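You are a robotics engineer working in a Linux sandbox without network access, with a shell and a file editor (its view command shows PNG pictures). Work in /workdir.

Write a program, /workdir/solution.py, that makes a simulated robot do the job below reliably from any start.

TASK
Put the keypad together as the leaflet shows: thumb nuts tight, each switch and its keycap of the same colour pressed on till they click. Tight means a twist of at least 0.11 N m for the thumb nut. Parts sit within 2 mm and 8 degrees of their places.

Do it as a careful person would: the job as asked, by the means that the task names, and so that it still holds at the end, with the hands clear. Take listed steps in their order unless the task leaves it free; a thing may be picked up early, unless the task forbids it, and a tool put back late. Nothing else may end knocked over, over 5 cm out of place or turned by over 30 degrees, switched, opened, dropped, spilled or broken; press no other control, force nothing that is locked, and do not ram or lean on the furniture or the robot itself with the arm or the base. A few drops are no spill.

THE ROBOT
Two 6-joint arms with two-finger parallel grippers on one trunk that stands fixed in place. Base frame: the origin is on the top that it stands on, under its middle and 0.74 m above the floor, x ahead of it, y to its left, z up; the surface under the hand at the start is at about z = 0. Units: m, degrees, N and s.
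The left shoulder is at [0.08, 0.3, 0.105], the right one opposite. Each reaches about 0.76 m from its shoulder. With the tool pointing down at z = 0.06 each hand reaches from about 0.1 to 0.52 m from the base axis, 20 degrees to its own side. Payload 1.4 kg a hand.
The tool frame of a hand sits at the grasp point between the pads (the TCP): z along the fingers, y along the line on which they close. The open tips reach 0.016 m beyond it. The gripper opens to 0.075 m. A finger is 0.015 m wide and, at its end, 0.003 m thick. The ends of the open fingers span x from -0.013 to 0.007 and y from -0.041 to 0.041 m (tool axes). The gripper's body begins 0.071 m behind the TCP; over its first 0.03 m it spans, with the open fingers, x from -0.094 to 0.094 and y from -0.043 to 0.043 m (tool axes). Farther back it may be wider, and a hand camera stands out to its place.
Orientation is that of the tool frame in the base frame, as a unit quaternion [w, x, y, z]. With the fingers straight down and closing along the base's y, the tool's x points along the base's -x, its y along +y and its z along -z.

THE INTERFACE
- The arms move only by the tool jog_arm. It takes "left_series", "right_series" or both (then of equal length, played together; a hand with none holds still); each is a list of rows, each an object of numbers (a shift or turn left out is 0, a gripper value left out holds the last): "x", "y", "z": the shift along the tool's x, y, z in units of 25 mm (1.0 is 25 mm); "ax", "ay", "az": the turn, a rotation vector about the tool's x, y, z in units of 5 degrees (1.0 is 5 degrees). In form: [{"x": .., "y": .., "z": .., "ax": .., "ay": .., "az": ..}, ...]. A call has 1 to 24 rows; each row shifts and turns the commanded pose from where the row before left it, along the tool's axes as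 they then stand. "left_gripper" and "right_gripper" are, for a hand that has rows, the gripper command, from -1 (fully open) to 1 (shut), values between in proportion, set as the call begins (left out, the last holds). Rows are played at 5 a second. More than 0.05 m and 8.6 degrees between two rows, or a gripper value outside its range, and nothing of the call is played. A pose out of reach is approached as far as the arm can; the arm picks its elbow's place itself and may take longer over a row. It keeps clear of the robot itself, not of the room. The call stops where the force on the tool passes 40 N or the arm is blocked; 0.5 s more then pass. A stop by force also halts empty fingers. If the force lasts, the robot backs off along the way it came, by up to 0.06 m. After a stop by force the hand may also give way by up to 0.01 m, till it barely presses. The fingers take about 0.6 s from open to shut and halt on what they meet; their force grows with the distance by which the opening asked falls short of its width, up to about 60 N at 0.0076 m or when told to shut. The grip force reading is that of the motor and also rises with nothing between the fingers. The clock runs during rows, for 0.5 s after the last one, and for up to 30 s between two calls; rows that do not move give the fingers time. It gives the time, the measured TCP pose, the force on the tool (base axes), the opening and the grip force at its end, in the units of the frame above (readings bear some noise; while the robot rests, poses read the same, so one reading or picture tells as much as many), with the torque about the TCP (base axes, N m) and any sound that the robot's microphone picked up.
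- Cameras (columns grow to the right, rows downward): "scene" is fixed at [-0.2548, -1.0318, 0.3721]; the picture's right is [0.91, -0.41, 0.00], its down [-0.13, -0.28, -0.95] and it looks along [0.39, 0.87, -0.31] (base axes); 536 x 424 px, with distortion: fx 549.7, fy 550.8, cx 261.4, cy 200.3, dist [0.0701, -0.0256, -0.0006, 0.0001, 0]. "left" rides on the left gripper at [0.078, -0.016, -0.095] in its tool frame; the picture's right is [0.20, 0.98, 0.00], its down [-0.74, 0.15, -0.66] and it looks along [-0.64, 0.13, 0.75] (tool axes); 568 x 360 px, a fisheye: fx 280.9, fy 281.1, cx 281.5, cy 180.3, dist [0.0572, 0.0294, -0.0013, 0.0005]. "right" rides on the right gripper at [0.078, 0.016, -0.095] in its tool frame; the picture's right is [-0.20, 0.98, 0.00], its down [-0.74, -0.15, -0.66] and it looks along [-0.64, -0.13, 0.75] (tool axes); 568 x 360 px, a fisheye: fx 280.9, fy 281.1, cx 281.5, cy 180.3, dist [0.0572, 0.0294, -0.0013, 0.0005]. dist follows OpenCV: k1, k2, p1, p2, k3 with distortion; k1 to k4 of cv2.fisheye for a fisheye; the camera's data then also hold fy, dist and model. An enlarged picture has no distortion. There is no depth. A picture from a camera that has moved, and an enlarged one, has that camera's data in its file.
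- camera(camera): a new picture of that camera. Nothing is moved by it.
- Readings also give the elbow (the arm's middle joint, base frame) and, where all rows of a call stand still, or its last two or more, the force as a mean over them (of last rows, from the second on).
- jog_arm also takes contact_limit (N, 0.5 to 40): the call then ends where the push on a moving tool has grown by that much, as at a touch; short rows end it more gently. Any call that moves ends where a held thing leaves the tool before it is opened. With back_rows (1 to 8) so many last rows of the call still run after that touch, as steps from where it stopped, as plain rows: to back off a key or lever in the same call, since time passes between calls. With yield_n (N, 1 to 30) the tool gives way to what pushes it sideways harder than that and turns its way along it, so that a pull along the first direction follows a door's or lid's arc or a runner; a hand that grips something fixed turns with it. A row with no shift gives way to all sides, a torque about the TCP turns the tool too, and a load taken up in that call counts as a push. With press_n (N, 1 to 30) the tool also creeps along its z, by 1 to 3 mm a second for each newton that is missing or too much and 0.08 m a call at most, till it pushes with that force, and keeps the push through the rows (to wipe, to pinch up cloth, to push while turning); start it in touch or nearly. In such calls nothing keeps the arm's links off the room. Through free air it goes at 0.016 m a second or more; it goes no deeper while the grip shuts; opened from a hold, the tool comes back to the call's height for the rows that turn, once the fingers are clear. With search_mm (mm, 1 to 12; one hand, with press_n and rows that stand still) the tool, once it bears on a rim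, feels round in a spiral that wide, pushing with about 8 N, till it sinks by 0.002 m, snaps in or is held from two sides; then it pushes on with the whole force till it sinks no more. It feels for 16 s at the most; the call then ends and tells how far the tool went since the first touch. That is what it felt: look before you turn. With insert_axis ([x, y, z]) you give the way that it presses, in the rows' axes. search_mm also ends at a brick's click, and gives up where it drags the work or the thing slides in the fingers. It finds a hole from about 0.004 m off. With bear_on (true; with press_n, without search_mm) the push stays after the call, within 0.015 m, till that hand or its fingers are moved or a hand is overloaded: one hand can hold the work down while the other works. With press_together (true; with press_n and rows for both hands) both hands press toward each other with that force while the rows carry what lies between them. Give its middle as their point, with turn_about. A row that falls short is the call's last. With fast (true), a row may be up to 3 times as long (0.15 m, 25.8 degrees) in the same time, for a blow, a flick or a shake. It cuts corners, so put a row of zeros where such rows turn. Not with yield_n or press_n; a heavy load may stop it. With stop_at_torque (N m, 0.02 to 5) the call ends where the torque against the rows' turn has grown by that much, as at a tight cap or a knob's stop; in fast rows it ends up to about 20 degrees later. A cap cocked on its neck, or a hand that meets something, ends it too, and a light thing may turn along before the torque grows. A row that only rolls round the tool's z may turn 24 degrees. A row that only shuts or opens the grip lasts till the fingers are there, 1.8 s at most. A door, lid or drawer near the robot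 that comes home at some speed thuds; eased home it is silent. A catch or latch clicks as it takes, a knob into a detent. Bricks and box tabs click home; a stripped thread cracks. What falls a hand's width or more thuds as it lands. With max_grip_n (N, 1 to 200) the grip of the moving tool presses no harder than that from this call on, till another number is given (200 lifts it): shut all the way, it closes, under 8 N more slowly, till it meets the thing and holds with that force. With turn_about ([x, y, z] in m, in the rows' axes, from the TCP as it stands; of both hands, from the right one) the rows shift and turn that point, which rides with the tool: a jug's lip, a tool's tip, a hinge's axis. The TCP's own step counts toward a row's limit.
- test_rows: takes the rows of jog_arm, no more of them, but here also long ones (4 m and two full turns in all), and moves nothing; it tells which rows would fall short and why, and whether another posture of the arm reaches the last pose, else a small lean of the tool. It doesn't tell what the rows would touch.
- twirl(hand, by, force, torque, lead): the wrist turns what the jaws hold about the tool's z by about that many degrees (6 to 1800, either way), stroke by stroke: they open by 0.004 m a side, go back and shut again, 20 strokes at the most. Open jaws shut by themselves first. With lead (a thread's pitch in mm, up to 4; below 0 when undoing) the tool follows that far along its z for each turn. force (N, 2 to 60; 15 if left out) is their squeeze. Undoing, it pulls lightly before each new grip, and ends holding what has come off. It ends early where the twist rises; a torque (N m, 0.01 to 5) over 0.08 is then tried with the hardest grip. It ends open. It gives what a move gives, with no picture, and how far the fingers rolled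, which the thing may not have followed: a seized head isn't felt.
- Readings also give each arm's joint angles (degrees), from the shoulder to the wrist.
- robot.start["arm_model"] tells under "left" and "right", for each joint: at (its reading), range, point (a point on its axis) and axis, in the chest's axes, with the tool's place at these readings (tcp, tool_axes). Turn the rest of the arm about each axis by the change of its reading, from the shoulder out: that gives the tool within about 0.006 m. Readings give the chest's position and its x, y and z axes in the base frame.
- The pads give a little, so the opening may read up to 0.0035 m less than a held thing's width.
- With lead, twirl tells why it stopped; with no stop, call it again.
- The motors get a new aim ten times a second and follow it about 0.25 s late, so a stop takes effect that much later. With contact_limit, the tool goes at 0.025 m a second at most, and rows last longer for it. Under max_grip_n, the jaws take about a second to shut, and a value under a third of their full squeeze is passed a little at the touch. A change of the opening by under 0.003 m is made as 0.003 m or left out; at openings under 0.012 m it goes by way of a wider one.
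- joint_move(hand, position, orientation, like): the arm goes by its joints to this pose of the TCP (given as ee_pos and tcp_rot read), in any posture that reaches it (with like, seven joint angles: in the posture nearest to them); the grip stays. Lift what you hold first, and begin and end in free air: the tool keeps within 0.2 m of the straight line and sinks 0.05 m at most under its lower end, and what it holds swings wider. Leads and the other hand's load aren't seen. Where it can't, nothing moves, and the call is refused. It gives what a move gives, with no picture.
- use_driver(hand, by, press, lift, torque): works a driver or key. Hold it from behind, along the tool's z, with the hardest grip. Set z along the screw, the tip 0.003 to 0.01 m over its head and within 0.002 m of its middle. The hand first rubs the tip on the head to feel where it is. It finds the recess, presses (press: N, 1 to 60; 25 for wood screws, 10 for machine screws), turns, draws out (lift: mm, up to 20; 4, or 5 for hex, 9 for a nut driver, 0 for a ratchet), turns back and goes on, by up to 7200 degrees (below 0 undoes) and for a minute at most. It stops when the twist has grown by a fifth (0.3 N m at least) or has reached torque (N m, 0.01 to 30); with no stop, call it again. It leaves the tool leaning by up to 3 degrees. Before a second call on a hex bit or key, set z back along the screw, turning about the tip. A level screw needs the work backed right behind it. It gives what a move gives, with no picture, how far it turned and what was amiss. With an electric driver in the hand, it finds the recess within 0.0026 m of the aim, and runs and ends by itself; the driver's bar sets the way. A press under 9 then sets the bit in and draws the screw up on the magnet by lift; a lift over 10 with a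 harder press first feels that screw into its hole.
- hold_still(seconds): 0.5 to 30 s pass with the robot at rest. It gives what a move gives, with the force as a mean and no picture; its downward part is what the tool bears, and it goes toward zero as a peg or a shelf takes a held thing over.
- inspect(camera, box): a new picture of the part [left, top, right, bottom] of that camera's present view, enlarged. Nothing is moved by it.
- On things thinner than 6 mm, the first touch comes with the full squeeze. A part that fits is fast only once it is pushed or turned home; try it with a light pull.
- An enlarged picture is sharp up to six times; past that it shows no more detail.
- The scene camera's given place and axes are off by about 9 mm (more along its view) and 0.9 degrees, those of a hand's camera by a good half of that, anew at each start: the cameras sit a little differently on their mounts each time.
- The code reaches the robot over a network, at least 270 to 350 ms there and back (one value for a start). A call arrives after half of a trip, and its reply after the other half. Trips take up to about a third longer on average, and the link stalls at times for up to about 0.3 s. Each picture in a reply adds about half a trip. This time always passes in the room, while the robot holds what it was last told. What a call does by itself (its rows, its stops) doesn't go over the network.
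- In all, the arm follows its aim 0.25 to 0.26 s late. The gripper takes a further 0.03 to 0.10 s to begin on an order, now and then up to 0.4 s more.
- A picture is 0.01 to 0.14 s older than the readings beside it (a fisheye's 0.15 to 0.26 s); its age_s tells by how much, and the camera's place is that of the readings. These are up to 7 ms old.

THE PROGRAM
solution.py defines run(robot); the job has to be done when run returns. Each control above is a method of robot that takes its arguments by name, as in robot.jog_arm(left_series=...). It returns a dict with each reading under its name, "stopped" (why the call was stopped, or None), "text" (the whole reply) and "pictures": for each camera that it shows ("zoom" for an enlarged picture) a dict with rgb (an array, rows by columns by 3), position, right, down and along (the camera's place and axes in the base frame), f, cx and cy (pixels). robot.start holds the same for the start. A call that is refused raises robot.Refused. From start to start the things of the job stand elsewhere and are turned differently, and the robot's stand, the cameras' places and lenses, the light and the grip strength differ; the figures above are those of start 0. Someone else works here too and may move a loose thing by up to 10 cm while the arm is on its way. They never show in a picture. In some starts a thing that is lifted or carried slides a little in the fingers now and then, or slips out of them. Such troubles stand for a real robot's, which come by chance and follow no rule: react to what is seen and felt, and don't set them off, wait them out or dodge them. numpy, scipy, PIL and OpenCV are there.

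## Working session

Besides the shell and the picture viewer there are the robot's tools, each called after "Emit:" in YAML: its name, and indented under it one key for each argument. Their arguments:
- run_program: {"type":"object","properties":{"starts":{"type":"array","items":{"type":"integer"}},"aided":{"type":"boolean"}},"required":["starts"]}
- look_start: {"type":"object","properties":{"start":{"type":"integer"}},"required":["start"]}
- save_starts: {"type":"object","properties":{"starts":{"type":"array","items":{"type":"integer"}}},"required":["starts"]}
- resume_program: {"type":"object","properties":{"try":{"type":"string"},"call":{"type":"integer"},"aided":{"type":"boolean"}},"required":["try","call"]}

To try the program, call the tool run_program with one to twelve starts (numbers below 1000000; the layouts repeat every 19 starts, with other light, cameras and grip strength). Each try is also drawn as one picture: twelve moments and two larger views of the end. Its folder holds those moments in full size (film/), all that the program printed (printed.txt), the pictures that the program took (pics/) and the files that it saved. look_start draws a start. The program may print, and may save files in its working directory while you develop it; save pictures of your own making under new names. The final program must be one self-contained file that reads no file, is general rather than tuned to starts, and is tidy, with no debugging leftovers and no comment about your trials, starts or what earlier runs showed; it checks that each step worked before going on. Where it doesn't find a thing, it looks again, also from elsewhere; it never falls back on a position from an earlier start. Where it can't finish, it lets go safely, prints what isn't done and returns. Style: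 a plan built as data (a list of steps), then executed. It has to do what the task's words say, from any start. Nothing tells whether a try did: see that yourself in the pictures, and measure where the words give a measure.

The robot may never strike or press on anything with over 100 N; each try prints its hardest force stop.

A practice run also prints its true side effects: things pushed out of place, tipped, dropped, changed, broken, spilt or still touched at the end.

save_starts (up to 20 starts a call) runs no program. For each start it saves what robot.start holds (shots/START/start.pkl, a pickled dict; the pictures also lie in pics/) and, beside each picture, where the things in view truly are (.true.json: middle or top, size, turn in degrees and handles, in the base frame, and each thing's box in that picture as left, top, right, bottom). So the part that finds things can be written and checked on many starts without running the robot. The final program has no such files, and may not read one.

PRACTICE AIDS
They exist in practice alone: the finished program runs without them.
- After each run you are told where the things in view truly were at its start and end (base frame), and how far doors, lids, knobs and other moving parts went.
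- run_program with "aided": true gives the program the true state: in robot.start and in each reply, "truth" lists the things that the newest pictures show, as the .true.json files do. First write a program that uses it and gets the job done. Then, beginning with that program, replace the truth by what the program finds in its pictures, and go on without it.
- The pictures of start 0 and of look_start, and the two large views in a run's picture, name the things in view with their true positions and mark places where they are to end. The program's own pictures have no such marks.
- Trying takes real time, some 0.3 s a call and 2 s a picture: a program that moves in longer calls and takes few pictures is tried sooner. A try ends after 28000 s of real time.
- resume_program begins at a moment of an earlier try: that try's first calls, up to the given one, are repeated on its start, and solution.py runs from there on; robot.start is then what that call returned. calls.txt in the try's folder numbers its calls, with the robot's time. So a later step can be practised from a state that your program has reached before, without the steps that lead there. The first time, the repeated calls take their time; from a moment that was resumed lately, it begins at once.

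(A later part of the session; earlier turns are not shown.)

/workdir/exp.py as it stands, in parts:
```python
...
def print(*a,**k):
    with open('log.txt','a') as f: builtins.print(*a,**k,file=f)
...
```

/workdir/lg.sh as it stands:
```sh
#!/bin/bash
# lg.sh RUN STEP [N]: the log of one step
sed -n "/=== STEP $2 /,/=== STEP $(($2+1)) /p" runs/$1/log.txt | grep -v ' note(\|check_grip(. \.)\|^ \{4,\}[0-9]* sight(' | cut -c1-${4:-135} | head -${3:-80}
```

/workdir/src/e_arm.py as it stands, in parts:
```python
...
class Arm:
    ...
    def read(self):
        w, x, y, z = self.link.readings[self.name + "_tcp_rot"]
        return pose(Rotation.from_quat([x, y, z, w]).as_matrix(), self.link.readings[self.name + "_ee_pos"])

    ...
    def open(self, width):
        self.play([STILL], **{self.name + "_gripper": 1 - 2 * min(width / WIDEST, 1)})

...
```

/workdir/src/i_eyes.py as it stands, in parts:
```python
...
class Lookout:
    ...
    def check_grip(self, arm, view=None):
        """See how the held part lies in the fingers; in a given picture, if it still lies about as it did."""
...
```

View /workdir/v/a.png

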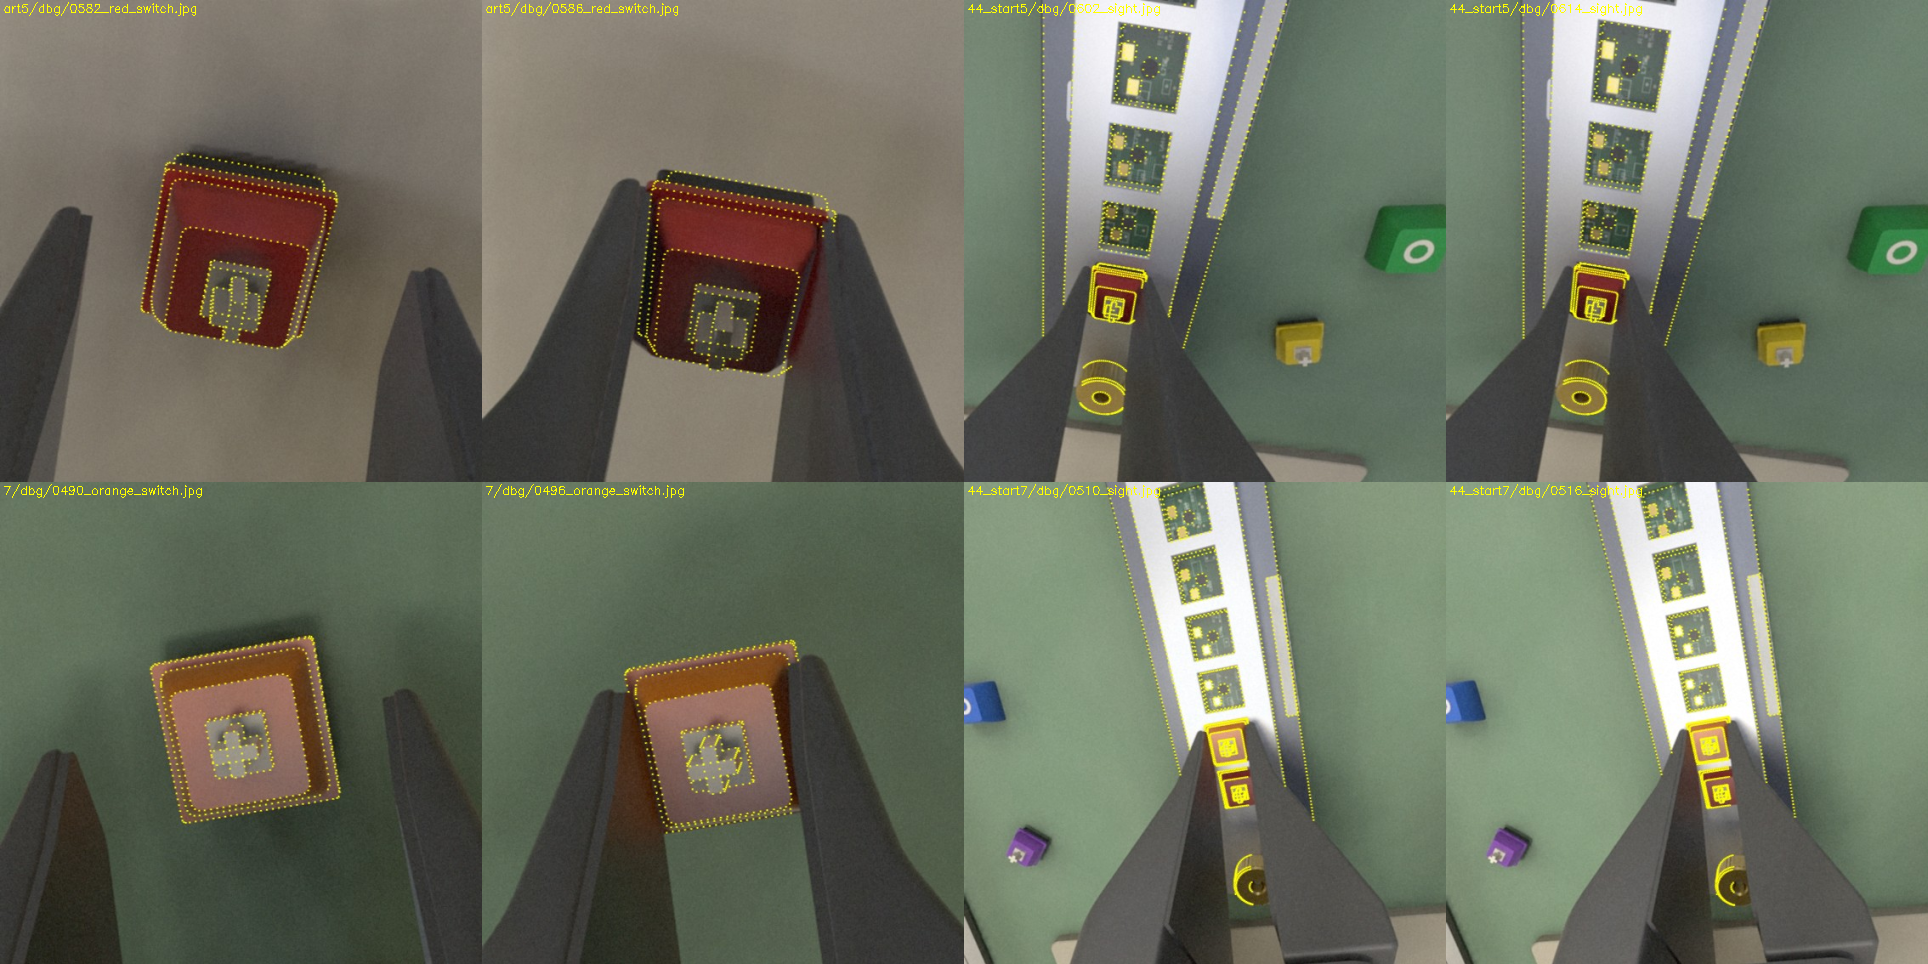

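```bash
cd /workdir && cat > g1.py <<'E'
import re,glob,sys,numpy as np
num=lambda s:[float(x) for x in re.findall(r'-?\d+\.?\d*(?:e-?\d+)?',s)]
rows={'switch':[],'keycap':[],'nut':[]}
for f in sum((sorted(glob.glob(f'runs/{r}_start*/log.txt')) for r in sys.argv[1:]),[]):
    L=open(f).read().split('\n'); cur=None
    for i,l in enumerate(L):
        m=re.match(r'\d+ pick\((.) \w+ (switch|keycap|nut) g\((.*)\)\)',l)
        if m: cur=dict(kind=m[2],g=num(m[3]),d=None,f=f[5:16],call=l.split()[0],g0=None)
        if not cur: continue
        if cur['d'] is None and re.match(r'    \d+ refit \w+ '+cur['kind'],l): cur['d']=num(l.split(' d ')[1]); cur['s']=float(l.split()[4])
        if 'check_grip(' in l and 'array' in l:
            cur['g1']=num(l.split('array')[1].split(')')[0]); cur['g0']=cur['g0'] or cur['g1']
        if ' miss ' in l: cur['over']=num(l.split('miss')[1])[2]
        if re.match(r'    = \(',l) and 'over' in cur and 'F[' in l:
            if cur['d'] and (not l.startswith('    = (None') or cur['over']<3.6): rows[cur['kind']].append((cur['f'],cur['call'],cur['g'][1],cur['s'],*cur['d'],cur['g1'][2]-cur['g0'][2],cur['over'])); cur=None
for k,r in rows.items():
    A=np.array([x[2:] for x in r]); dz,drift,over=A[:,4],A[:,8],A[:,9]
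    print(k,len(A),'over %.2f+-%.2f'%(over.mean(),over.std()),'without dz %.2f+-%.2f'%((over-dz).mean(),(over-dz).std()),'without dz, drift +-%.2f'%(over-dz+drift).std(),'dz %.2f+-%.2f drift %.2f+-%.2f'%(dz.mean(),dz.std(),drift.mean(),drift.std()),'rot sd',A[:,5:8].std(0).round(1))
    for x in r:
        if abs(x[-1]-np.median(over))>0.9 or abs(x[6])>1.2: print('   ',x[0],x[1],np.round(x[2:],1).tolist())
E
python g1.py 043 044 | cut -c1-150
```

```text
switch 105 over 1.31+-0.55 without dz 1.11+-1.13 without dz, drift +-1.13 dz 0.20+-1.09 drift 0.20+-0.15 rot sd [1.  0.7 0.6]
    043_start1/ 555 [-12.0, 0.9, 0.0, 0.0, 1.5, 0.5, -0.4, 0.4, 0.3, 1.3]
    043_start1/ 829 [0.0, 0.9, -0.4, -0.1, 1.0, 0.2, 0.3, 0.2, 0.1, 2.3]
    043_start12 587 [0.0, 1.0, -0.2, 0.3, 1.7, -0.3, -0.3, 0.3, 0.4, 1.2]
    043_start12 727 [0.0, 1.0, -0.1, 0.1, 1.5, 0.0, -0.5, -0.1, 0.3, 1.5]
    043_start13 483 [0.0, 1.0, 0.1, 0.5, -1.9, 0.1, -0.0, -0.2, 0.2, 2.4]
    043_start13 603 [-24.0, 1.0, 0.8, 0.1, 0.5, -0.1, -0.1, -0.1, 0.1, 2.2]
    043_start15 1204 [0.0, 0.9, 0.2, 0.2, -2.1, -0.2, 1.8, 0.2, 0.1, 0.9]
    043_start15 1287 [12.0, 0.9, -0.2, 0.9, 1.8, -0.1, 0.6, -0.1, 0.0, 2.0]
    043_start16 729 [0.0, 1.0, 0.4, 0.2, -2.2, 0.4, -1.2, -0.1, 0.2, 1.5]
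    043_start17 682 [24.0, 0.7, -0.6, -0.0, 1.8, 0.8, -0.3, 0.1, 0.0, 1.6]
    043_start18 537 [-24.0, 1.1, -0.2, 0.9, -1.8, 0.2, 0.5, 0.1, 0.2, 1.5]
    043_start18 595 [0.0, 0.6, -1.4, -1.4, 1.4, -0.3, 0.1, -0.2, 0.1, 1.9]
    043_start18 751 [0.0, 1.0, -0.6, -1.6, 2.2, -0.2, 2.4, -1.2, 0.3, 1.9]
    044_start0/ 566 [0.0, 1.1, 0.4, 0.1, 2.1, 0.4, 0.0, -0.3, 0.1, 2.2]
    044_start0/ 664 [-24.0, 1.1, -0.4, 0.1, 0.5, 0.2, 0.0, 0.6, 0.1, 2.4]
    044_start0/ 779 [12.0, 1.0, -0.4, 0.1, 1.5, 0.9, 0.6, -0.3, 0.0, 1.4]
    044_start10 565 [0.0, 0.9, 0.6, 0.0, 2.0, 0.2, -1.2, -0.1, 0.2, 1.2]
    044_start14 646 [0.0, 1.1, 0.1, 1.3, -3.8, 0.5, -0.2, -0.2, 0.3, 1.5]
    044_start14 690 [-24.0, 1.1, -1.1, -0.0, -2.8, -1.1, -0.0, 0.6, 0.0, 1.4]
    044_start4/ 492 [0.0, 1.0, -0.0, 1.8, 1.9, 0.3, -0.5, -0.0, 0.3, 1.1]
    044_start4/ 607 [0.0, 0.9, -0.1, 0.3, 1.4, -0.1, -0.3, 0.2, 0.0, 0.9]
    044_start5/ 577 [0.0, 0.9, 1.4, 1.7, 1.6, 7.0, -0.5, 4.2, 0.4, 3.3]
    044_start6/ 622 [0.0, 0.9, 1.6, -0.0, 0.4, -0.5, 1.0, -0.4, -0.1, 0.2]
    044_start7/ 422 [0.0, 1.0, 0.2, 1.2, 2.6, 0.6, -0.9, 0.2, 0.5, 1.6]
    044_start7/ 484 [24.0, 0.9, -0.6, -0.0, 1.3, -0.6, -0.3, 0.1, -0.1, 2.8]
    044_start8/ 704 [0.0, 0.9, -0.0, 1.0, 0.0, 0.2, 0.2, 0.1, 0.1, 2.2]
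    044_start8/ 940 [0.0, 0.9, 0.2, 0.3, -1.3, -0.6, 0.0, -0.1, 0.2, 0.4]
    044_start9/ 578 [-36.0, 0.8, -0.5, 0.6, -3.5, 0.7, 1.5, -2.8, 0.1, 1.3]
    044_start9/ 673 [0.0, 0.9, -0.0, -0.2, 1.6, -0.8, 2.0, 0.2, 0.0, 2.4]
keycap 102 over 1.24+-0.50 without dz 0.91+-0.74 without dz, drift +-0.73 dz 0.33+-0.61 drift 0.21+-0.23 rot sd [1.1 1.  0.5]
    043_start12 888 [0.0, 1.0, 0.1, 0.6, 1.7, 0.1, -1.5, -0.0, 0.3, 0.7]
    043_start13 941 [0.0, 0.9, 0.1, 0.8, 1.5, -0.2, -0.1, -1.0, 0.5, 2.2]
    043_start18 1119 [0.0, 1.0, 0.1, 0.0, 1.5, -1.0, -0.5, 0.1, 0.2, 1.4]
    044_start10 1158 [24.0, 0.5, -5.6, -1.5, -0.6, 9.7, -0.1, -2.9, -0.2, 2.5]
    044_start10 1271 [-12.0, 0.8, 0.6, 0.2, 1.4, 0.9, -1.2, -0.5, 0.3, 1.7]
    044_start2/ 954 [0.0, 0.9, 0.1, 0.1, 0.5, 0.5, -0.6, 0.1, 0.5, 2.1]
    044_start3/ 918 [0.0, 0.9, 0.5, -0.0, 0.7, 0.3, -1.2, -0.7, 0.4, 2.2]
    044_start6/ 801 [0.0, 0.9, 0.1, 0.0, 1.8, 1.4, -0.3, -0.3, 0.4, 0.9]
    044_start8/ 1021 [0.0, 0.8, -1.4, 0.0, 2.2, -2.3, 0.2, 0.9, 0.6, 2.8]
    044_start8/ 1149 [-36.0, 0.9, 3.5, -1.0, -2.7, -1.1, 6.3, 1.7, -0.3, 2.6]
    044_start9/ 849 [0.0, 0.9, -0.0, 0.8, 0.8, 0.5, 0.8, 0.6, 0.4, 2.2]
nut 39 over 5.35+-1.25 without dz 5.59+-1.66 without dz, drift +-1.64 dz -0.24+-1.15 drift 0.31+-0.43 rot sd [0.3 0.5 0. ]
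    043_start12 185 [0.0, 0.9, -0.3, 0.0, -0.3, -0.1, -0.1, -0.0, 0.1, 3.7]
    043_start13 233 [0.0, 0.9, 0.8, -0.1, -0.6, -0.1, -1.1, -0.0, 0.4, 4.2]
    043_start13 360 [0.0, 1.0, 0.6, 0.5, 0.6, -0.3, -0.2, 0.0, -0.1, 4.1]
    043_start15 209 [0.0, 0.9, -0.6, -0.6, -1.1, 0.3, 0.0, 0.0, 0.4, 3.2]
    043_start16 332 [0.0, 0.9, 0.8, 0.1, -2.1, 0.3, -1.0, -0.0, 0.4, 5.5]
    043_start17 182 [0.0, 0.9, 0.4, 0.5, 1.2, -0.2, 0.2, 0.0, 0.5, 3.2]
    043_start18 211 [0.0, 0.9, -0.4, 1.8, -1.5, -0.6, -0.3, 0.0, 0.5, 8.0]
    043_start18 385 [0.0, 0.9, -0.6, 1.7, -5.2, 0.2, -0.2, 0.0, 0.1, 6.3]
    043_start8/ 328 [0.0, 0.9, 1.8, -0.3, -0.8, -0.2, -0.7, 0.0, 0.3, 3.7]
    044_start10 211 [0.0, 0.9, -0.3, 0.4, 0.4, 0.3, 0.7, 0.0, 0.5, 3.5]
    044_start11 397 [0.0, 1.0, -0.1, 0.2, 1.3, -0.4, -0.0, 0.0, 0.4, 5.8]
    044_start14 283 [0.0, 1.0, 0.0, -0.2, 1.5, -0.4, 0.4, -0.0, 0.2, 4.5]
    044_start14 524 [0.0, 1.0, -0.9, -0.2, -0.7, 0.2, -0.5, 0.0, 0.2, 4.8]
    044_start4/ 366 [0.0, 1.0, -0.2, -0.2, -0.8, -0.2, -0.2, 0.0, 2.6, 3.3]
    044_start5/ 198 [0.0, 0.9, -0.2, -0.3, -1.2, -0.7, -0.6, -0.0, 0.4, 3.5]
    044_start5/ 394 [0.0, 0.9, -0.6, -0.5, 1.2, 0.2, -0.0, -0.0, 0.2, 7.1]
    044_start6/ 180 [0.0, 0.9, -0.7, 0.1, 0.6, -0.7, 0.2, -0.0, 0.4, 7.6]
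    044_start7/ 168 [0.0, 0.9, 0.4, 0.1, -0.1, -0.0, -0.2, -0.0, -0.1, 4.8]
    044_start8/ 358 [0.0, 0.9, 1.7, -0.2, -0.7, 0.0, -0.5, 0.0, 0.2, 4.7]
    044_start8/ 538 [0.0, 1.0, 0.4, -0.1, -0.8, -0.2, 0.6, 0.0, 0.3, 4.4]
    044_start9/ 320 [0.0, 1.0, 0.9, 1.0, -1.5, 0.6, -0.3, -0.0, 0.3, 4.2]
```

```bash
cd /workdir && for s in 8 11 2 3; do echo "--- $s"; grep -B7 -A9 "PRINT.*force on" runs/044_start$s/log.txt | grep -v "note(\|check_grip\|refit case\|sight(" | cut -c1-125 | head -15; done; echo; grep -B8 -A8 "PRINT.*held thing" runs/044_start{8,10}/log.txt -h | grep -v "note(\|refit case\|sight(" | cut -c1-125
```

```text
--- 8
    = (np.float64(3.487545018837315), 'F[1.8, 0.8, 3.6] w16.9')
1136 shut(R 200) -> None F[2.3, 0.8, 2.2] w16.9 
  [1137 jog_arm] None ['heard: snap']
1137 press(R 30 10) -> None ('F[0.9, -2.3, 21.9] w16.9', 'z 43.0') 
1138 press(R 6 11) -> None ('F[-1.9, -3.5, 10.2] w16.9', 'z 44.1') 
  [1139 jog_arm] stopped in row 1 (right hand): the force on the tool passed its limit at 40 N (the readings are from after t
  !! open the right arm was stopped in row 1 (right hand): the force on the tool passed its limit at 40 N (the readings are f
PRINT click the green keycap: the right arm was stopped in row 1 (right hand): the force on the tool passed its limit at 40 N
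1142 open(R 0.041) -> None F[-0.5, 1.1, 0.5] w40.9 tw 0.01 
1143 settle(R <390 -59 69 h150 t3> 0.006 3) -> None [-0.3 -1.2  5.8  0.6  0.4  0.1] 
  1144 refit green keycap 0.94 n221 d [ 0.8 -0.4 -2.  -0.6 -0.7 -0.5]
1144 locate_on_case(R green keycap) -> [<10 0 30 h0 t0> .] [0. 0. 0. 0. 0. 0.] 
=== STEP 15 click the blue keycap call 1144 t 1644 real 1624
1144 choose(click the blue keycap) -> [blue keycap R g(0,-36,0)]  
--
--- 11
    = (np.float64(2.9857405106642623), 'F[-0.8, 0.0, 2.7] w16.9')
1082 shut(L 200) -> None F[1.4, -0.4, 3.2] w16.9 
  [1083 jog_arm] None ['heard: snap']
1083 press(L 30 10) -> None ('F[-2.7, 1.9, 24.8] w16.9', 'z 46.0') 
1084 press(L 6 11) -> None ('F[-4.6, 1.2, 10.0] w16.9', 'z 46.3') 
  [1085 jog_arm] stopped in row 1 (left hand): the force on the tool passed its limit at 40 N (the readings are from after th
  !! open the left arm was stopped in row 1 (left hand): the force on the tool passed its limit at 40 N (the readings are fro
PRINT click the red keycap: the left arm was stopped in row 1 (left hand): the force on the tool passed its limit at 40 N (th
1087 open(L 0.0409) -> None F[0.0, -0.9, -0.6] w40.8 tw 0.05 
1088 settle(L <404 203 71 h179 t13> 0.006 3) -> None [-0.1 -0.   3.3 -0.1  0.2  0. ] 
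  1090 refit red keycap 1.00 n254 d [ 0.8 -0.  -1.5  0.   0.2 -0.1]
1090 locate_on_case(L red keycap) -> [<-48 0 30 h180 t0> .] [0. 0. 0. 0. 0. 0.] 
=== STEP 12 click the orange keycap call 1090 t 1629 real 1786
  1091 open(L 0.03) -> None F[-0.2, -0.7, 0.1] w29.9 tw -0.01 
--- 2
    = (np.float64(2.883805066269267), 'F[0.6, -1.4, 3.4] w17.0')
1063 shut(L 200) -> None F[1.3, -1.6, 1.7] w17.0 
  [1064 jog_arm] None ['heard: snap']
1064 press(L 30 10) -> None ('F[-1.9, -0.1, 24.6] w17.0', 'z 43.5') 
1065 press(L 6 11) -> None ('F[-3.2, 2.1, 10.9] w17.0', 'z 44.4') 
  [1066 jog_arm] stopped in row 1 (left hand): the force on the tool passed its limit at 40 N (the readings are from after th
  !! open the left arm was stopped in row 1 (left hand): the force on the tool passed its limit at 40 N (the readings are fro
PRINT click the green keycap: the left arm was stopped in row 1 (left hand): the force on the tool passed its limit at 40 N (
1068 open(L 0.041) -> None F[0.3, -2.2, -0.3] w41.0 tw -0.01 
1069 settle(L <301 58 67 h90 t1> 0.006 3) -> None [ 0.3 -0.4  0.6  0.1  0.1 -0. ] 
  1071 refit green keycap 0.94 n220 d [-0.1  0.  -0.7 -0.3 -0.   0.5]
1071 locate_on_case(L green keycap) -> [<10 0 30 h180 t0> .] [0. 0. 0. 0. 0. 0.] 
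=== STEP 15 click the blue keycap call 1071 t 1568 real 1593
  1072 open(L 0.03) -> None F[0.1, 0.5, -0.7] w30.0 tw 0.04 
--- 3
  727 settle(L <512 320 29 h-109 t0> 0.0015 2) -> None [ 0.  -0.   0.4 -0.   0.2 -0.3] 
  728 refit blue switch 1.07 n413 d [ 0.1  0.3 -0.2  0.   0.   0. ]
  732 settle(L <512 320 22 h-109 t0>) -> None [-0.5 -1.2 -0.9  0.2 -0.2 -0.1] 
    [733 jog_arm] stopped in row 2 (left hand): the force on the tool passed its limit at 40 N (the readings are from after t
    !! shut the left arm was stopped in row 2 (left hand): the force on the tool passed its limit at 40 N (the readings are f
  !! pick the left arm was stopped in row 2 (left hand): the force on the tool passed its limit at 40 N (the readings are fro
PRINT click the blue switch: the left arm was stopped in row 2 (left hand): the force on the tool passed its limit at 40 N (t
735 open(L 0.012) -> None F[-2.2, -1.2, 0.6] w12.1 tw -0.02 
736 settle(L <518 318 63 h-109 t2> 0.006 3) -> None [ 1.4  2.4  4.  -0.8  0.5  0. ] 
737 choose(click the blue switch) -> [blue switch L g(270,0,0)]  
737 approach(L blue switch g(270,0,0))
  740 travel(L <511 317 67 h71 t0>) -> None  
  741 open(L 0.028) -> None F[-1.0, -0.5, -1.1] w27.9 tw 0.00 
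  742 refit blue switch 1.11 n419 d [ 0.9  4.1  0.6 -0.1  0.1  0.7]
742 pick(L blue switch g(270,0,0))

  1267 refit blue keycap 0.58 n198 d [-2.6  0.4 -0.5 -0.4  0.  -0.9]
1267 locate_on_case(R blue keycap) -> [<29 0 29 h-1 t0> .] [ 0.   0.  -1.2 -0.4  0.  -0.9] 
1267 tap(blue keycap)
  1268 shut(R 30) -> None F[-0.1, 0.4, -0.2] w16.1 
    [1270 jog_arm] stopped in row 3 (right hand): the held thing left the tool; the commanded pose is now the measured one ['
    !! travel the right arm was stopped in row 3 (right hand): the held thing left the tool; the commanded pose is now the me
  !! tap the right arm was stopped in row 3 (right hand): the held thing left the tool; the commanded pose is now the measure
PRINT click the blue keycap: the right arm was stopped in row 3 (right hand): the held thing left the tool; the commanded pos
  1273 refit blue keycap 0.93 n212 d [ 0.7 -0.  -1.5 -0.3 -0.2 -1.8]
1273 locate_on_case(R blue keycap) -> [<29 -0 29 h-2 t0> .] [-0.  -0.  -1.2 -0.3 -0.2 -1.8] 
1273 tap(blue keycap)
  1274 shut(R 30) -> None F[-1.0, -1.0, -0.1] w0.0 
  1277 travel(R <387 -58 72 h-30 t1>) -> None  
--
  816 shut(L 30) -> None F[-0.3, -0.1, -1.3] w14.4 
  817 settle(L <143 366 50 h-108 t12> 0.0056 3) -> None [ 1.2 -0.1  0.7 -0.2  0.2  0.1] 
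    818 refit purple switch 0.97 n322 d [ 0.1 -1.2 -0.   0.2 -0.3  0.4]
  818 check_grip(L) -> None (array([   0. ,   -2.4,   22.7, -121.4, -120.4,  -12.3]), np.float64(0.7)) 
818 seat(L <48 0 17 h90 t0>)
    [820 jog_arm] stopped in row 20 (left hand): the held thing left the tool; the commanded pose is now the measured one ['h
    !! travel the left arm was stopped in row 20 (left hand): the held thing left the tool; the commanded pose is now the mea
  !! seat the left arm was stopped in row 20 (left hand): the held thing left the tool; the commanded pose is now the measure
PRINT click the purple switch: the left arm was stopped in row 20 (left hand): the held thing left the tool; the commanded po
  822 search([purple switch])
    825 travel(L <294 165 150 h150 t0>) -> None  
    825 scan(L)
      = (1, array([ 2.1,  2. , -0.3]))
    830 travel(L <294 165 150 h-120 t0>) -> None  
    830 scan(L)
```

```bash
cd /workdir && ./lg.sh 044_start8 15 200 130 | grep -v "refit case\|miss \[\|sight(" | head -75
```

```text
=== STEP 15 click the blue keycap call 1144 t 1644 real 1624
1144 choose(click the blue keycap) -> [blue keycap R g(0,-36,0)]  
1144 approach(R blue keycap g(0,-36,0))
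  1147 travel(R <485 -338 70 h170 t16>) -> None  
  1148 open(R 0.03) -> None F[1.6, 0.6, 0.7] w30.0 tw 0.00 
  1149 refit blue keycap 0.90 n247 d [ 2.2 -1.1 -1.8 -0.5 -0.  -1. ]
1149 pick(R blue keycap g(0,-36,0))
  1150 settle(R <492 -341 44 h169 t16> 0.0015 2) -> None [-0.5  0.6 -1.2 -0.   0.2 -0.4] 
  1151 refit blue keycap 0.80 n247 d [-0.  -0.4 -0.3 -0.2  0.1 -0.6]
  1153 settle(R <495 -343 31 h169 t16> 0.0015 2) -> None [-0.3 -0.1 -1.  -0.  -0.4  0.2] 
  1154 refit blue keycap 0.90 n247 d [-0.4  0.2  0.3  1.  -0.   1.5]
  1156 settle(R <496 -345 24 h170 t15>) -> None [0.5 0.1 0.7 0.  0.4 0.1] 
  1157 shut(R 40) -> None F[-0.6, -0.2, 0.7] w16.9 
  1159 settle(R <497 -345 52 h169 t15> 0.0056 3) -> None [-1.   0.7 -1.5  0.1 -0.1  0. ] 
    1160 refit blue keycap 0.88 n71 d [ 3.5 -1.  -2.7 -1.1  6.3  1.7]
  1160 check_grip(R) -> None (array([-12.9,   1. ,  19.1,   2.5, 138. ,   0.7]), np.float64(0.44)) 
1160 seat(R <29 0 29 h0 t0>)
  1163 travel(R <395 -62 68 h147 t42>) -> None  
  1165 feed(R <29 0 29 h0 t0>)
    = (None, 'F[4.4, -3.2, 1.1] w16.9')
  1210 feed(R <28 0 29 h0 t0>)
    = (None, 'F[7.1, -6.6, 3.4] w16.9')
  1255 feed(R <29 -0 29 h0 t0>)
    = (np.float64(3.5499708006728574), 'F[7.0, -5.0, 4.5] w16.9')
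1259 shut(R 200) -> None F[7.1, -4.7, 5.0] w16.9 
1260 press(R 30 10) -> None ('F[0.2, -6.3, 23.8] w16.9', 'z 40.4') 
1261 press(R 30 10) -> None ('F[-2.6, -6.3, 28.4] w16.9', 'z 35.4') 
1263 press(R 6 11) -> None ('F[-0.2, -6.7, 13.2] w16.9', 'z 41.9') 
1264 open(R 0.0289) -> None F[2.3, -4.5, 11.3] w29.1 tw 0.09 
1266 settle(R <370 -43 67 h149 t40> 0.006 3) -> None [18.8 -1.3  4.4  1.   3.2 -1.5] 
  1267 refit blue keycap 0.58 n198 d [-2.6  0.4 -0.5 -0.4  0.  -0.9]
1267 locate_on_case(R blue keycap) -> [<29 0 29 h-1 t0> .] [ 0.   0.  -1.2 -0.4  0.  -0.9] 
1267 tap(blue keycap)
  1268 shut(R 30) -> None F[-0.1, 0.4, -0.2] w16.1 
    [1270 jog_arm] stopped in row 3 (right hand): the held thing left the tool; the commanded pose is now the measured one ['stopp
    !! travel the right arm was stopped in row 3 (right hand): the held thing left the tool; the commanded pose is now the measure
  !! tap the right arm was stopped in row 3 (right hand): the held thing left the tool; the commanded pose is now the measured one
PRINT click the blue keycap: the right arm was stopped in row 3 (right hand): the held thing left the tool; the commanded pose is 
  1273 refit blue keycap 0.93 n212 d [ 0.7 -0.  -1.5 -0.3 -0.2 -1.8]
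1273 locate_on_case(R blue keycap) -> [<29 -0 29 h-2 t0> .] [-0.  -0.  -1.2 -0.3 -0.2 -1.8] 
1273 tap(blue keycap)
  1274 shut(R 30) -> None F[-1.0, -1.0, -0.1] w0.0 
  1277 travel(R <387 -58 72 h-30 t1>) -> None  
  1279 travel(R <388 -58 63 h-30 t0>) -> None  
  1281 settle(R <388 -58 59 h-30 t0>) -> None [ 0.  -0.2  0.9 -0.2 -0.2 -0.3] 
    [1282 jog_arm] None ['heard: snap']
  1282 press(R 30 10) -> None ('F[-4.4, -0.6, 22.8] w0.0', 'z 54.0') 
  1283 press(R 6 11) -> None ('F[-5.4, -2.1, 9.6] w0.0', 'z 55.3') 
  1285 settle(R <388 -57 75 h-30 t2> 0.004 3) -> None [ 1.9  0.4 13.3 -1.  -0.8  0.1] 
  1286 open(R 0.03) -> None F[1.1, 1.3, -0.1] w30.0 tw 0.01 
  1287 refit blue keycap 1.02 n254 d [-0.  -0.2 -1.  -0.8 -0.6 -1.1]
1287 locate_on_case(R blue keycap) -> [<29 0 30 h0 t0> .] [0. 0. 0. 0. 0. 0.] 
=== STEP 16 click the purple keycap call 1287 t 1808 real 1914
```

```bash
cd /workdir && ./lg.sh 044_start11 4 400 110 | grep -v "refit case\|sight(\|twist\|settle\|open(\|shut(\|the torque" | awk '/miss/{l=$0; n++; next} {if(l!="")print l " (" n ")"; l=""; n=0; print}' | head -80
```

```text
=== STEP 4 tighten the brass nut call 392 t 604 real 623
392 choose(tighten the brass nut) -> [brass nut L g(60,0,0)]  
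392 approach(L brass nut g(60,0,0))
  395 travel(L <291 -100 68 h-132 t0>) -> None  
  397 refit brass nut 0.82 n248 d [ 0.6  0.2  2.6 -0.4  1.1 -0. ]
397 pick(L brass nut g(60,0,0))
  400 refit brass nut 0.86 n246 d [ 0.9  2.  -1.2 -0.1  0.2 -0. ]
  402 refit brass nut 0.84 n248 d [ 0.9 -0.   0.4 -0.2 -0.2 -0. ]
    408 refit brass nut 0.97 n182 d [-0.1  0.2  1.3 -0.4 -0.   0. ]
  408 check_grip(L) -> None (array([  1. ,   1.3,  19.1, -89.9, 155.8,   0.6]), np.float64(0.75)) 
408 seat(L <86 0 22 h-175 t0>)
  411 travel(L <274 204 63 h-115 t0>) -> None  
  413 feed(L <86 0 22 h-175 t0>)
    426 miss [-0.4 -0.1  5.8  0.1 -0.1 -0.2] 0.35 F[0.7, 1.6, 4.6] w16.6 (7)
    = (np.float64(4.65134875200694), 'F[0.7, 1.6, 4.6] w16.6')
  426 catches(L <86 0 22 h-175 t0> 4.65)
    430 miss [  -3.     3.1   12.5   -1.4    1.4 -168.3] 4.31 F[-0.5, -0.2, -1.0] w16.6 (2)
    = False
  432 feed(L <86 1 22 h-175 t0>)
    449 miss [ 0.9 -0.2  5.7 -0.2 -0.2  0. ] 0.94 F[1.1, 0.7, 4.4] w16.6 (9)
    = (np.float64(5.434979965454696), 'F[1.1, 0.7, 4.4] w16.6')
  449 catches(L <86 0 22 h-175 t0> 5.43)
    453 miss [  -2.2    2.    12.7   -1.3    0.9 -168.2] 3.00 F[-1.4, 0.7, -2.2] w16.6 (2)
    = False
  455 feed(L <86 -1 22 h-175 t0>)
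    472 miss [-0.8 -0.   5.5  0.1  0.  -0.2] 0.81 F[1.0, 0.2, 5.3] w16.6 (9)
    = (np.float64(5.099564553624152), 'F[1.0, 0.2, 5.3] w16.6')
  472 catches(L <86 0 22 h-175 t0> 5.1)
    476 miss [  -1.4    2.7   13.    -1.1    0.4 -168. ] 3.11 F[0.7, 0.4, -1.6] w16.4 (2)
    = False
  478 feed(L <87 -0 22 h-175 t0>)
    491 miss [ 0.2 -0.2  5.4  0.1 -0.2  0.1] 0.27 F[1.3, 1.2, 3.9] w16.4 (7)
    = (np.float64(4.027847462651688), 'F[1.3, 1.2, 3.9] w16.4')
  491 catches(L <86 0 22 h-175 t0> 4.03)
    495 miss [  -3.7    0.6   12.5   -0.9    0.5 -167.7] 3.75 F[0.4, 0.1, -1.8] w16.4 (2)
    = False
  497 feed(L <85 0 22 h-175 t0>)
    512 miss [-0.4 -0.5  5.4  0.  -0.2 -0.3] 0.61 F[-0.2, -0.2, 3.5] w16.4 (8)
    = (np.float64(3.7793836048938276), 'F[-0.2, -0.2, 3.5] w16.4')
  512 catches(L <86 0 22 h-175 t0> 3.78)
    516 miss [  -0.1    2.7   12.7   -0.7    1.5 -168.1] 2.71 F[-1.1, -0.8, -1.3] w16.4 (2)
    = False
  !! seat the brass nut doesn't go onto its seat
PRINT tighten the brass nut: the brass nut doesn't go onto its seat
521 seat(L <86 0 22 h-175 t0>)
  522 travel(L <274 202 62 h-115 t1>) -> None  
  524 feed(L <86 0 22 h-175 t0>)
    537 miss [ 0.3 -0.3  5.3 -0.1 -0.1 -0.3] 0.38 F[1.5, -0.7, 3.7] w16.4 (7)
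    = (np.float64(3.93411049248538), 'F[1.5, -0.7, 3.7] w16.4')
  537 catches(L <86 0 22 h-175 t0> 3.93)
    541 miss [  -1.9    3.3   11.4   -1.4    0.6 -167.7] 3.80 F[-0.6, 1.1, -0.2] w16.4 (2)
    = False
  543 feed(L <86 1 22 h-175 t0>)
    556 miss [ 1.2 -0.4  5.3 -0.1 -0.2  0.3] 1.29 F[1.4, 0.1, 2.5] w16.4 (7)
    = (np.float64(4.738847080620548), 'F[1.4, 0.1, 2.5] w16.4')
  556 catches(L <86 0 22 h-175 t0> 4.74)
    560 miss [  -1.6    0.5   13.6   -1.     0.6 -168. ] 1.65 F[-0.1, 0.5, -0.3] w16.4 (2)
    = False
  562 feed(L <86 -1 22 h-175 t0>)
    575 miss [ 1.3 -0.7  5.3  0.2 -0.2  0. ] 1.46 F[1.1, 0.9, 4.5] w16.4 (7)
    = (np.float64(4.975054194543191), 'F[1.1, 0.9, 4.5] w16.4')
  575 catches(L <86 0 22 h-175 t0> 4.98)
    579 miss [  -2.9    3.5   12.    -1.4    0.8 -168. ] 4.57 F[0.6, 0.0, -1.3] w16.4 (2)
    = False
  581 feed(L <87 -0 22 h-175 t0>)
    592 miss [ 0.6  0.2  5.2  0.1 -0.3  0.2] 0.66 F[1.6, 0.5, 3.6] w16.4 (6)
    = (np.float64(3.9530697630041285), 'F[1.6, 0.5, 3.6] w16.4')
  592 catches(L <86 0 22 h-175 t0> 3.95)
    596 miss [  -2.1    3.1   12.1   -1.5    1.1 -167.6] 3.74 F[0.7, -0.6, -2.0] w16.4 (2)
    = False
  598 feed(L <85 0 22 h-175 t0>)
    611 miss [ 0.7 -0.   5.5 -0.  -0.3  0.3] 0.73 F[1.6, -0.1, 4.4] w15.9 (7)
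    = (np.float64(4.279377672488033), 'F[1.6, -0.1, 4.4] w15.9')
  611 catches(L <86 0 22 h-175 t0> 4.28)
    615 miss [  -1.8    2.2   12.4   -0.7    1.5 -168.3] 2.82 F[-0.4, -0.6, -1.2] w15.9 (2)
    = False
  !! seat the brass nut doesn't go onto its seat
PRINT tighten the brass nut: the brass nut doesn't go onto its seat
620 seat(L <86 0 22 h-175 t0>)
  621 travel(L <274 202 62 h-115 t2>) -> None  
```

```bash
cd /workdir && for r in 044_start11 044_start0 043_start15 044_start5 044_start6 043_start18; do echo "-- $r"; grep -h -B2 -A6 " catches(" runs/$r/log.txt | grep "miss\|catches\|= [TF]" | awk '/catches/{printf "\n%s |", last; next} /miss/{gsub(/[\[\]]/," "); last=$1": "$3" "$4" "$5" r"$8" Fz"$13; if(inn)printf " %s ;",last; } /= [TF]/{printf " %s",$2; inn=0} {if($0~/miss/)inn=1}' | cut -c1-170; done 2>/dev/null | head -50; grep -n "def nut_shape" -A14 src/b_shapes.py; grep -n "stud\|STUD" src/b_shapes.py
```

```text
-- 044_start11

276: -0.6 0.1 6.4 r-0.3 Fz2.4 | 278: 1.9 3.8 6.9 r-167.8 Fz0.6 ; 303: 0.4 -0.4 6.1 r-0.3 Fz0.8 ;
303: 0.4 -0.4 6.1 r-0.3 Fz0.8 | 305: -0.5 -1.2 3.8 r-167.7 Fz0.0 ; True
426: -0.4 -0.1 5.8 r-0.2 Fz4.6 | 428: -1. 3.3 7.5 r-168.1 Fz2.5 ; 449: 0.9 -0.2 5.7 r0. Fz4.4 ;
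449: 0.9 -0.2 5.7 r0. Fz4.4 | 451: -2.6 4.7 7.6 r-167.3 Fz4.4 ; 472: -0.8 -0. 5.5 r-0.2 Fz5.3 ;
472: -0.8 -0. 5.5 r-0.2 Fz5.3 | 474: 0.5 1. 7.2 r-167.9 Fz2.5 ; 491: 0.2 -0.2 5.4 r0.1 Fz3.9 ;
491: 0.2 -0.2 5.4 r0.1 Fz3.9 | 493: -2.6 3.8 7.4 r-167.2 Fz3.5 ; 512: -0.4 -0.5 5.4 r-0.3 Fz3.5 ;
512: -0.4 -0.5 5.4 r-0.3 Fz3.5 | 514: -1.5 5. 7.2 r-167.6 Fz3.5 ; 537: 0.3 -0.3 5.3 r-0.3 Fz3.7 ;
537: 0.3 -0.3 5.3 r-0.3 Fz3.7 | 539: -0.5 4.9 7. r-167.6 Fz3.5 ; 556: 1.2 -0.4 5.3 r0.3 Fz2.5 ;
556: 1.2 -0.4 5.3 r0.3 Fz2.5 | 558: -3.4 4.6 7.3 r-167.2 Fz4.5 ; 575: 1.3 -0.7 5.3 r0. Fz4.5 ;
575: 1.3 -0.7 5.3 r0. Fz4.5 | 577: -3.1 4.3 7. r-167.9 Fz6.2 ; 592: 0.6 0.2 5.2 r0.2 Fz3.6 ;
592: 0.6 0.2 5.2 r0.2 Fz3.6 | 594: -0.6 3.6 6.9 r-167.4 Fz2.5 ; 611: 0.7 -0. 5.5 r0.3 Fz4.4 ;
611: 0.7 -0. 5.5 r0.3 Fz4.4 | 613: -2. 3.4 7.2 r-167.8 Fz2.7 ; 638: -0.3 -0.1 5.4 r0.1 Fz4.4 ;
638: -0.3 -0.1 5.4 r0.1 Fz4.4 | 640: -2.3 4.7 7.5 r-167.7 Fz2.7 ; 661: -0.7 0.5 5.3 r-0. Fz3.7 ;
661: -0.7 0.5 5.3 r-0. Fz3.7 | 663: -1.6 3.6 7.3 r-167.4 Fz0.0 ; 682: -0.5 0.4 5.1 r0.2 Fz1.3 ;
682: -0.5 0.4 5.1 r0.2 Fz1.3 | 684: -0.6 -0.8 3.8 r-167.8 Fz-1.7 ; True
-- 044_start0

211: -0.4 -0.2 6. r0. Fz1.3 | 213: -1.3 0.1 5.4 r-167.6 Fz0.6 ; 230: -0.1 -0.2 6. r0.3 Fz3.3 ;
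230: -0.1 -0.2 6. r0.3 Fz3.3 | 232: -0.6 0. 5.6 r-167.8 Fz1.4 ; 257: 0.5 -1.5 5.8 r0.2 Fz4.6 ;
257: 0.5 -1.5 5.8 r0.2 Fz4.6 | 259: -1. 2.3 6.2 r-167.9 Fz3.2 ; 280: 0.4 -1.9 5.8 r0.1 Fz4.0 ;
280: 0.4 -1.9 5.8 r0.1 Fz4.0 | 282: -1.6 3.4 6.2 r-167.4 Fz2.7 ; 313: 0.4 -0.5 5.8 r0.3 Fz4.5 ;
313: 0.4 -0.5 5.8 r0.3 Fz4.5 | 315: -1.9 3.4 6.2 r-167.6 Fz2.1 ; 336: 0.2 0.7 5.7 r0.2 Fz2.3 ;
336: 0.2 0.7 5.7 r0.2 Fz2.3 | 338: -1.4 -0.6 2.8 r-167.8 Fz0.5 ; True
472: -0.5 -0.8 5.9 r0.2 Fz2.7 | 474: -0.2 0.9 2.8 r-168.4 Fz1.8 ; True
-- 043_start15

241: -0.9 -0.6 3.2 r0.1 Fz1.3 | 243: -1.1 0.5 4.2 r-63.2 Fz1.9 ; True
495: 0.3 -0.4 6.4 r-0.1 Fz4.8 | 497: -2.3 -1.2 6. r-63.4 Fz7.4 ; 515: -0.1 -0.1 6.2 r-0.3 Fz4.3 ;
515: -0.1 -0.1 6.2 r-0.3 Fz4.3 | 517: -2.7 -1. 5.9 r-63.4 Fz5.5 ; 543: -0.2 -0.4 6. r-0.1 Fz3.1 ;
543: -0.2 -0.4 6. r-0.1 Fz3.1 | 545: -1.8 0. 5.7 r-71.6 Fz4.3 ; 561: 0. 0. 6. r0.1 Fz5.4 ;
561: 0. 0. 6. r0.1 Fz5.4 | 563: -1.8 0.5 5.5 r-63.1 Fz3.9 ; 581: -1. 0.7 5.9 r0.1 Fz5.7 ;
581: -1. 0.7 5.9 r0.1 Fz5.7 | 583: -1. 0.3 5.4 r-63.4 Fz8.6 ; 619: 0.2 0. 6.1 r-0.2 Fz5.6 ;
619: 0.2 0. 6.1 r-0.2 Fz5.6 | 621: -1.8 -0.6 5.8 r-71.4 Fz5.3 ; 641: 0.3 -0.1 6.1 r0.3 Fz3.4 ;
641: 0.3 -0.1 6.1 r0.3 Fz3.4 | 643: -3.1 -0.9 5.7 r-71.4 Fz3.7 ; 655: -0.2 0.5 5.2 r0.2 Fz1.9 ;
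655: -0.2 0.5 5.2 r0.2 Fz1.9 | 657: 1.7 0.1 2.1 r-63.2 Fz0.1 ; True
-- 044_start5

226: -1.2 -0.1 3.5 r0.4 Fz2.0 | 228: 0.6 0.3 3.7 r-167.2 Fz2.3 ; True
433: 0.3 -0.1 7.1 r-0.1 Fz5.3 | 435: -3.3 0.2 6.7 r-167.2 Fz5.0 ; 448: -0.2 0.4 7.1 r0. Fz6.0 ;
448: -0.2 0.4 7.1 r0. Fz6.0 | 450: -2.4 -1.6 6.7 r-166.7 Fz1.6 ; 477: -0.4 -0.8 3.7 r-0.1 Fz3.9 ;
477: -0.4 -0.8 3.7 r-0.1 Fz3.9 | 479: 0.8 1.1 3.1 r-167.3 Fz3.7 ; True
-- 044_start6

215: -0.4 0.2 7.6 r0.1 Fz2.4 | 217: -0.8 0.3 3.3 r-167.9 Fz2.4 ; True
346: 0.2 -0.4 6.6 r0.1 Fz2.0 | 348: -0.6 0.8 3.7 r-166.7 Fz0.9 ; True
-- 043_start18

269: 0.3 -0.2 8. r0.2 Fz3.5 | 271: -2.3 0.2 6.6 r-167.7 Fz4.4 ; 288: -0.7 0.7 4.2 r0.1 Fz0.9 ;
154:def nut_shape():
155-    """The collar is underneath."""
156-    shape = Shape(0.6).solid(prism(circle(11, sides=32), 0, 3), "tint")
157-    rim = circle(18.4, sides=40)
158-    shape.solid(loft((2.9, rim), (11.4, rim), (12, circle(17, sides=40))), "tint")
159-    return shape.paint(circle(6.2), 12).paint(circle(5.6), 0, facing=-Z).done()
160-
161-
162-def switch_shape():
163-    def square(side, radius=0.85):
164-        return oblong(side, side, radius)
165-
166-    shape = Shape(0.6).solid(loft((0, square(12.8)), (1.15, square(14.1)), (4.5, square(14.1))), "dark", 0.4)
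167-    shape.solid(prism(square(15.6, 0.4), 4.5, 5.7), "tint")
168-    shape.solid(loft((5.7, square(14.1)), (8, square(13.5)), (11.1, square(11.3))), "tint")
110:STUDS = (-86.0, 86.0)
119:    for x in STUDS:
121:        stud = circle(4.93, (x, 0), 16)
122:        shape.solid(loft((18, stud), (29, stud), (29.6, circle(3.7, (x, 0), 16))), weight=1.5)
146:        shape.paint(circle(5.8, (side * STUDS[1], 0), 12), 4, "dark", 2)
```

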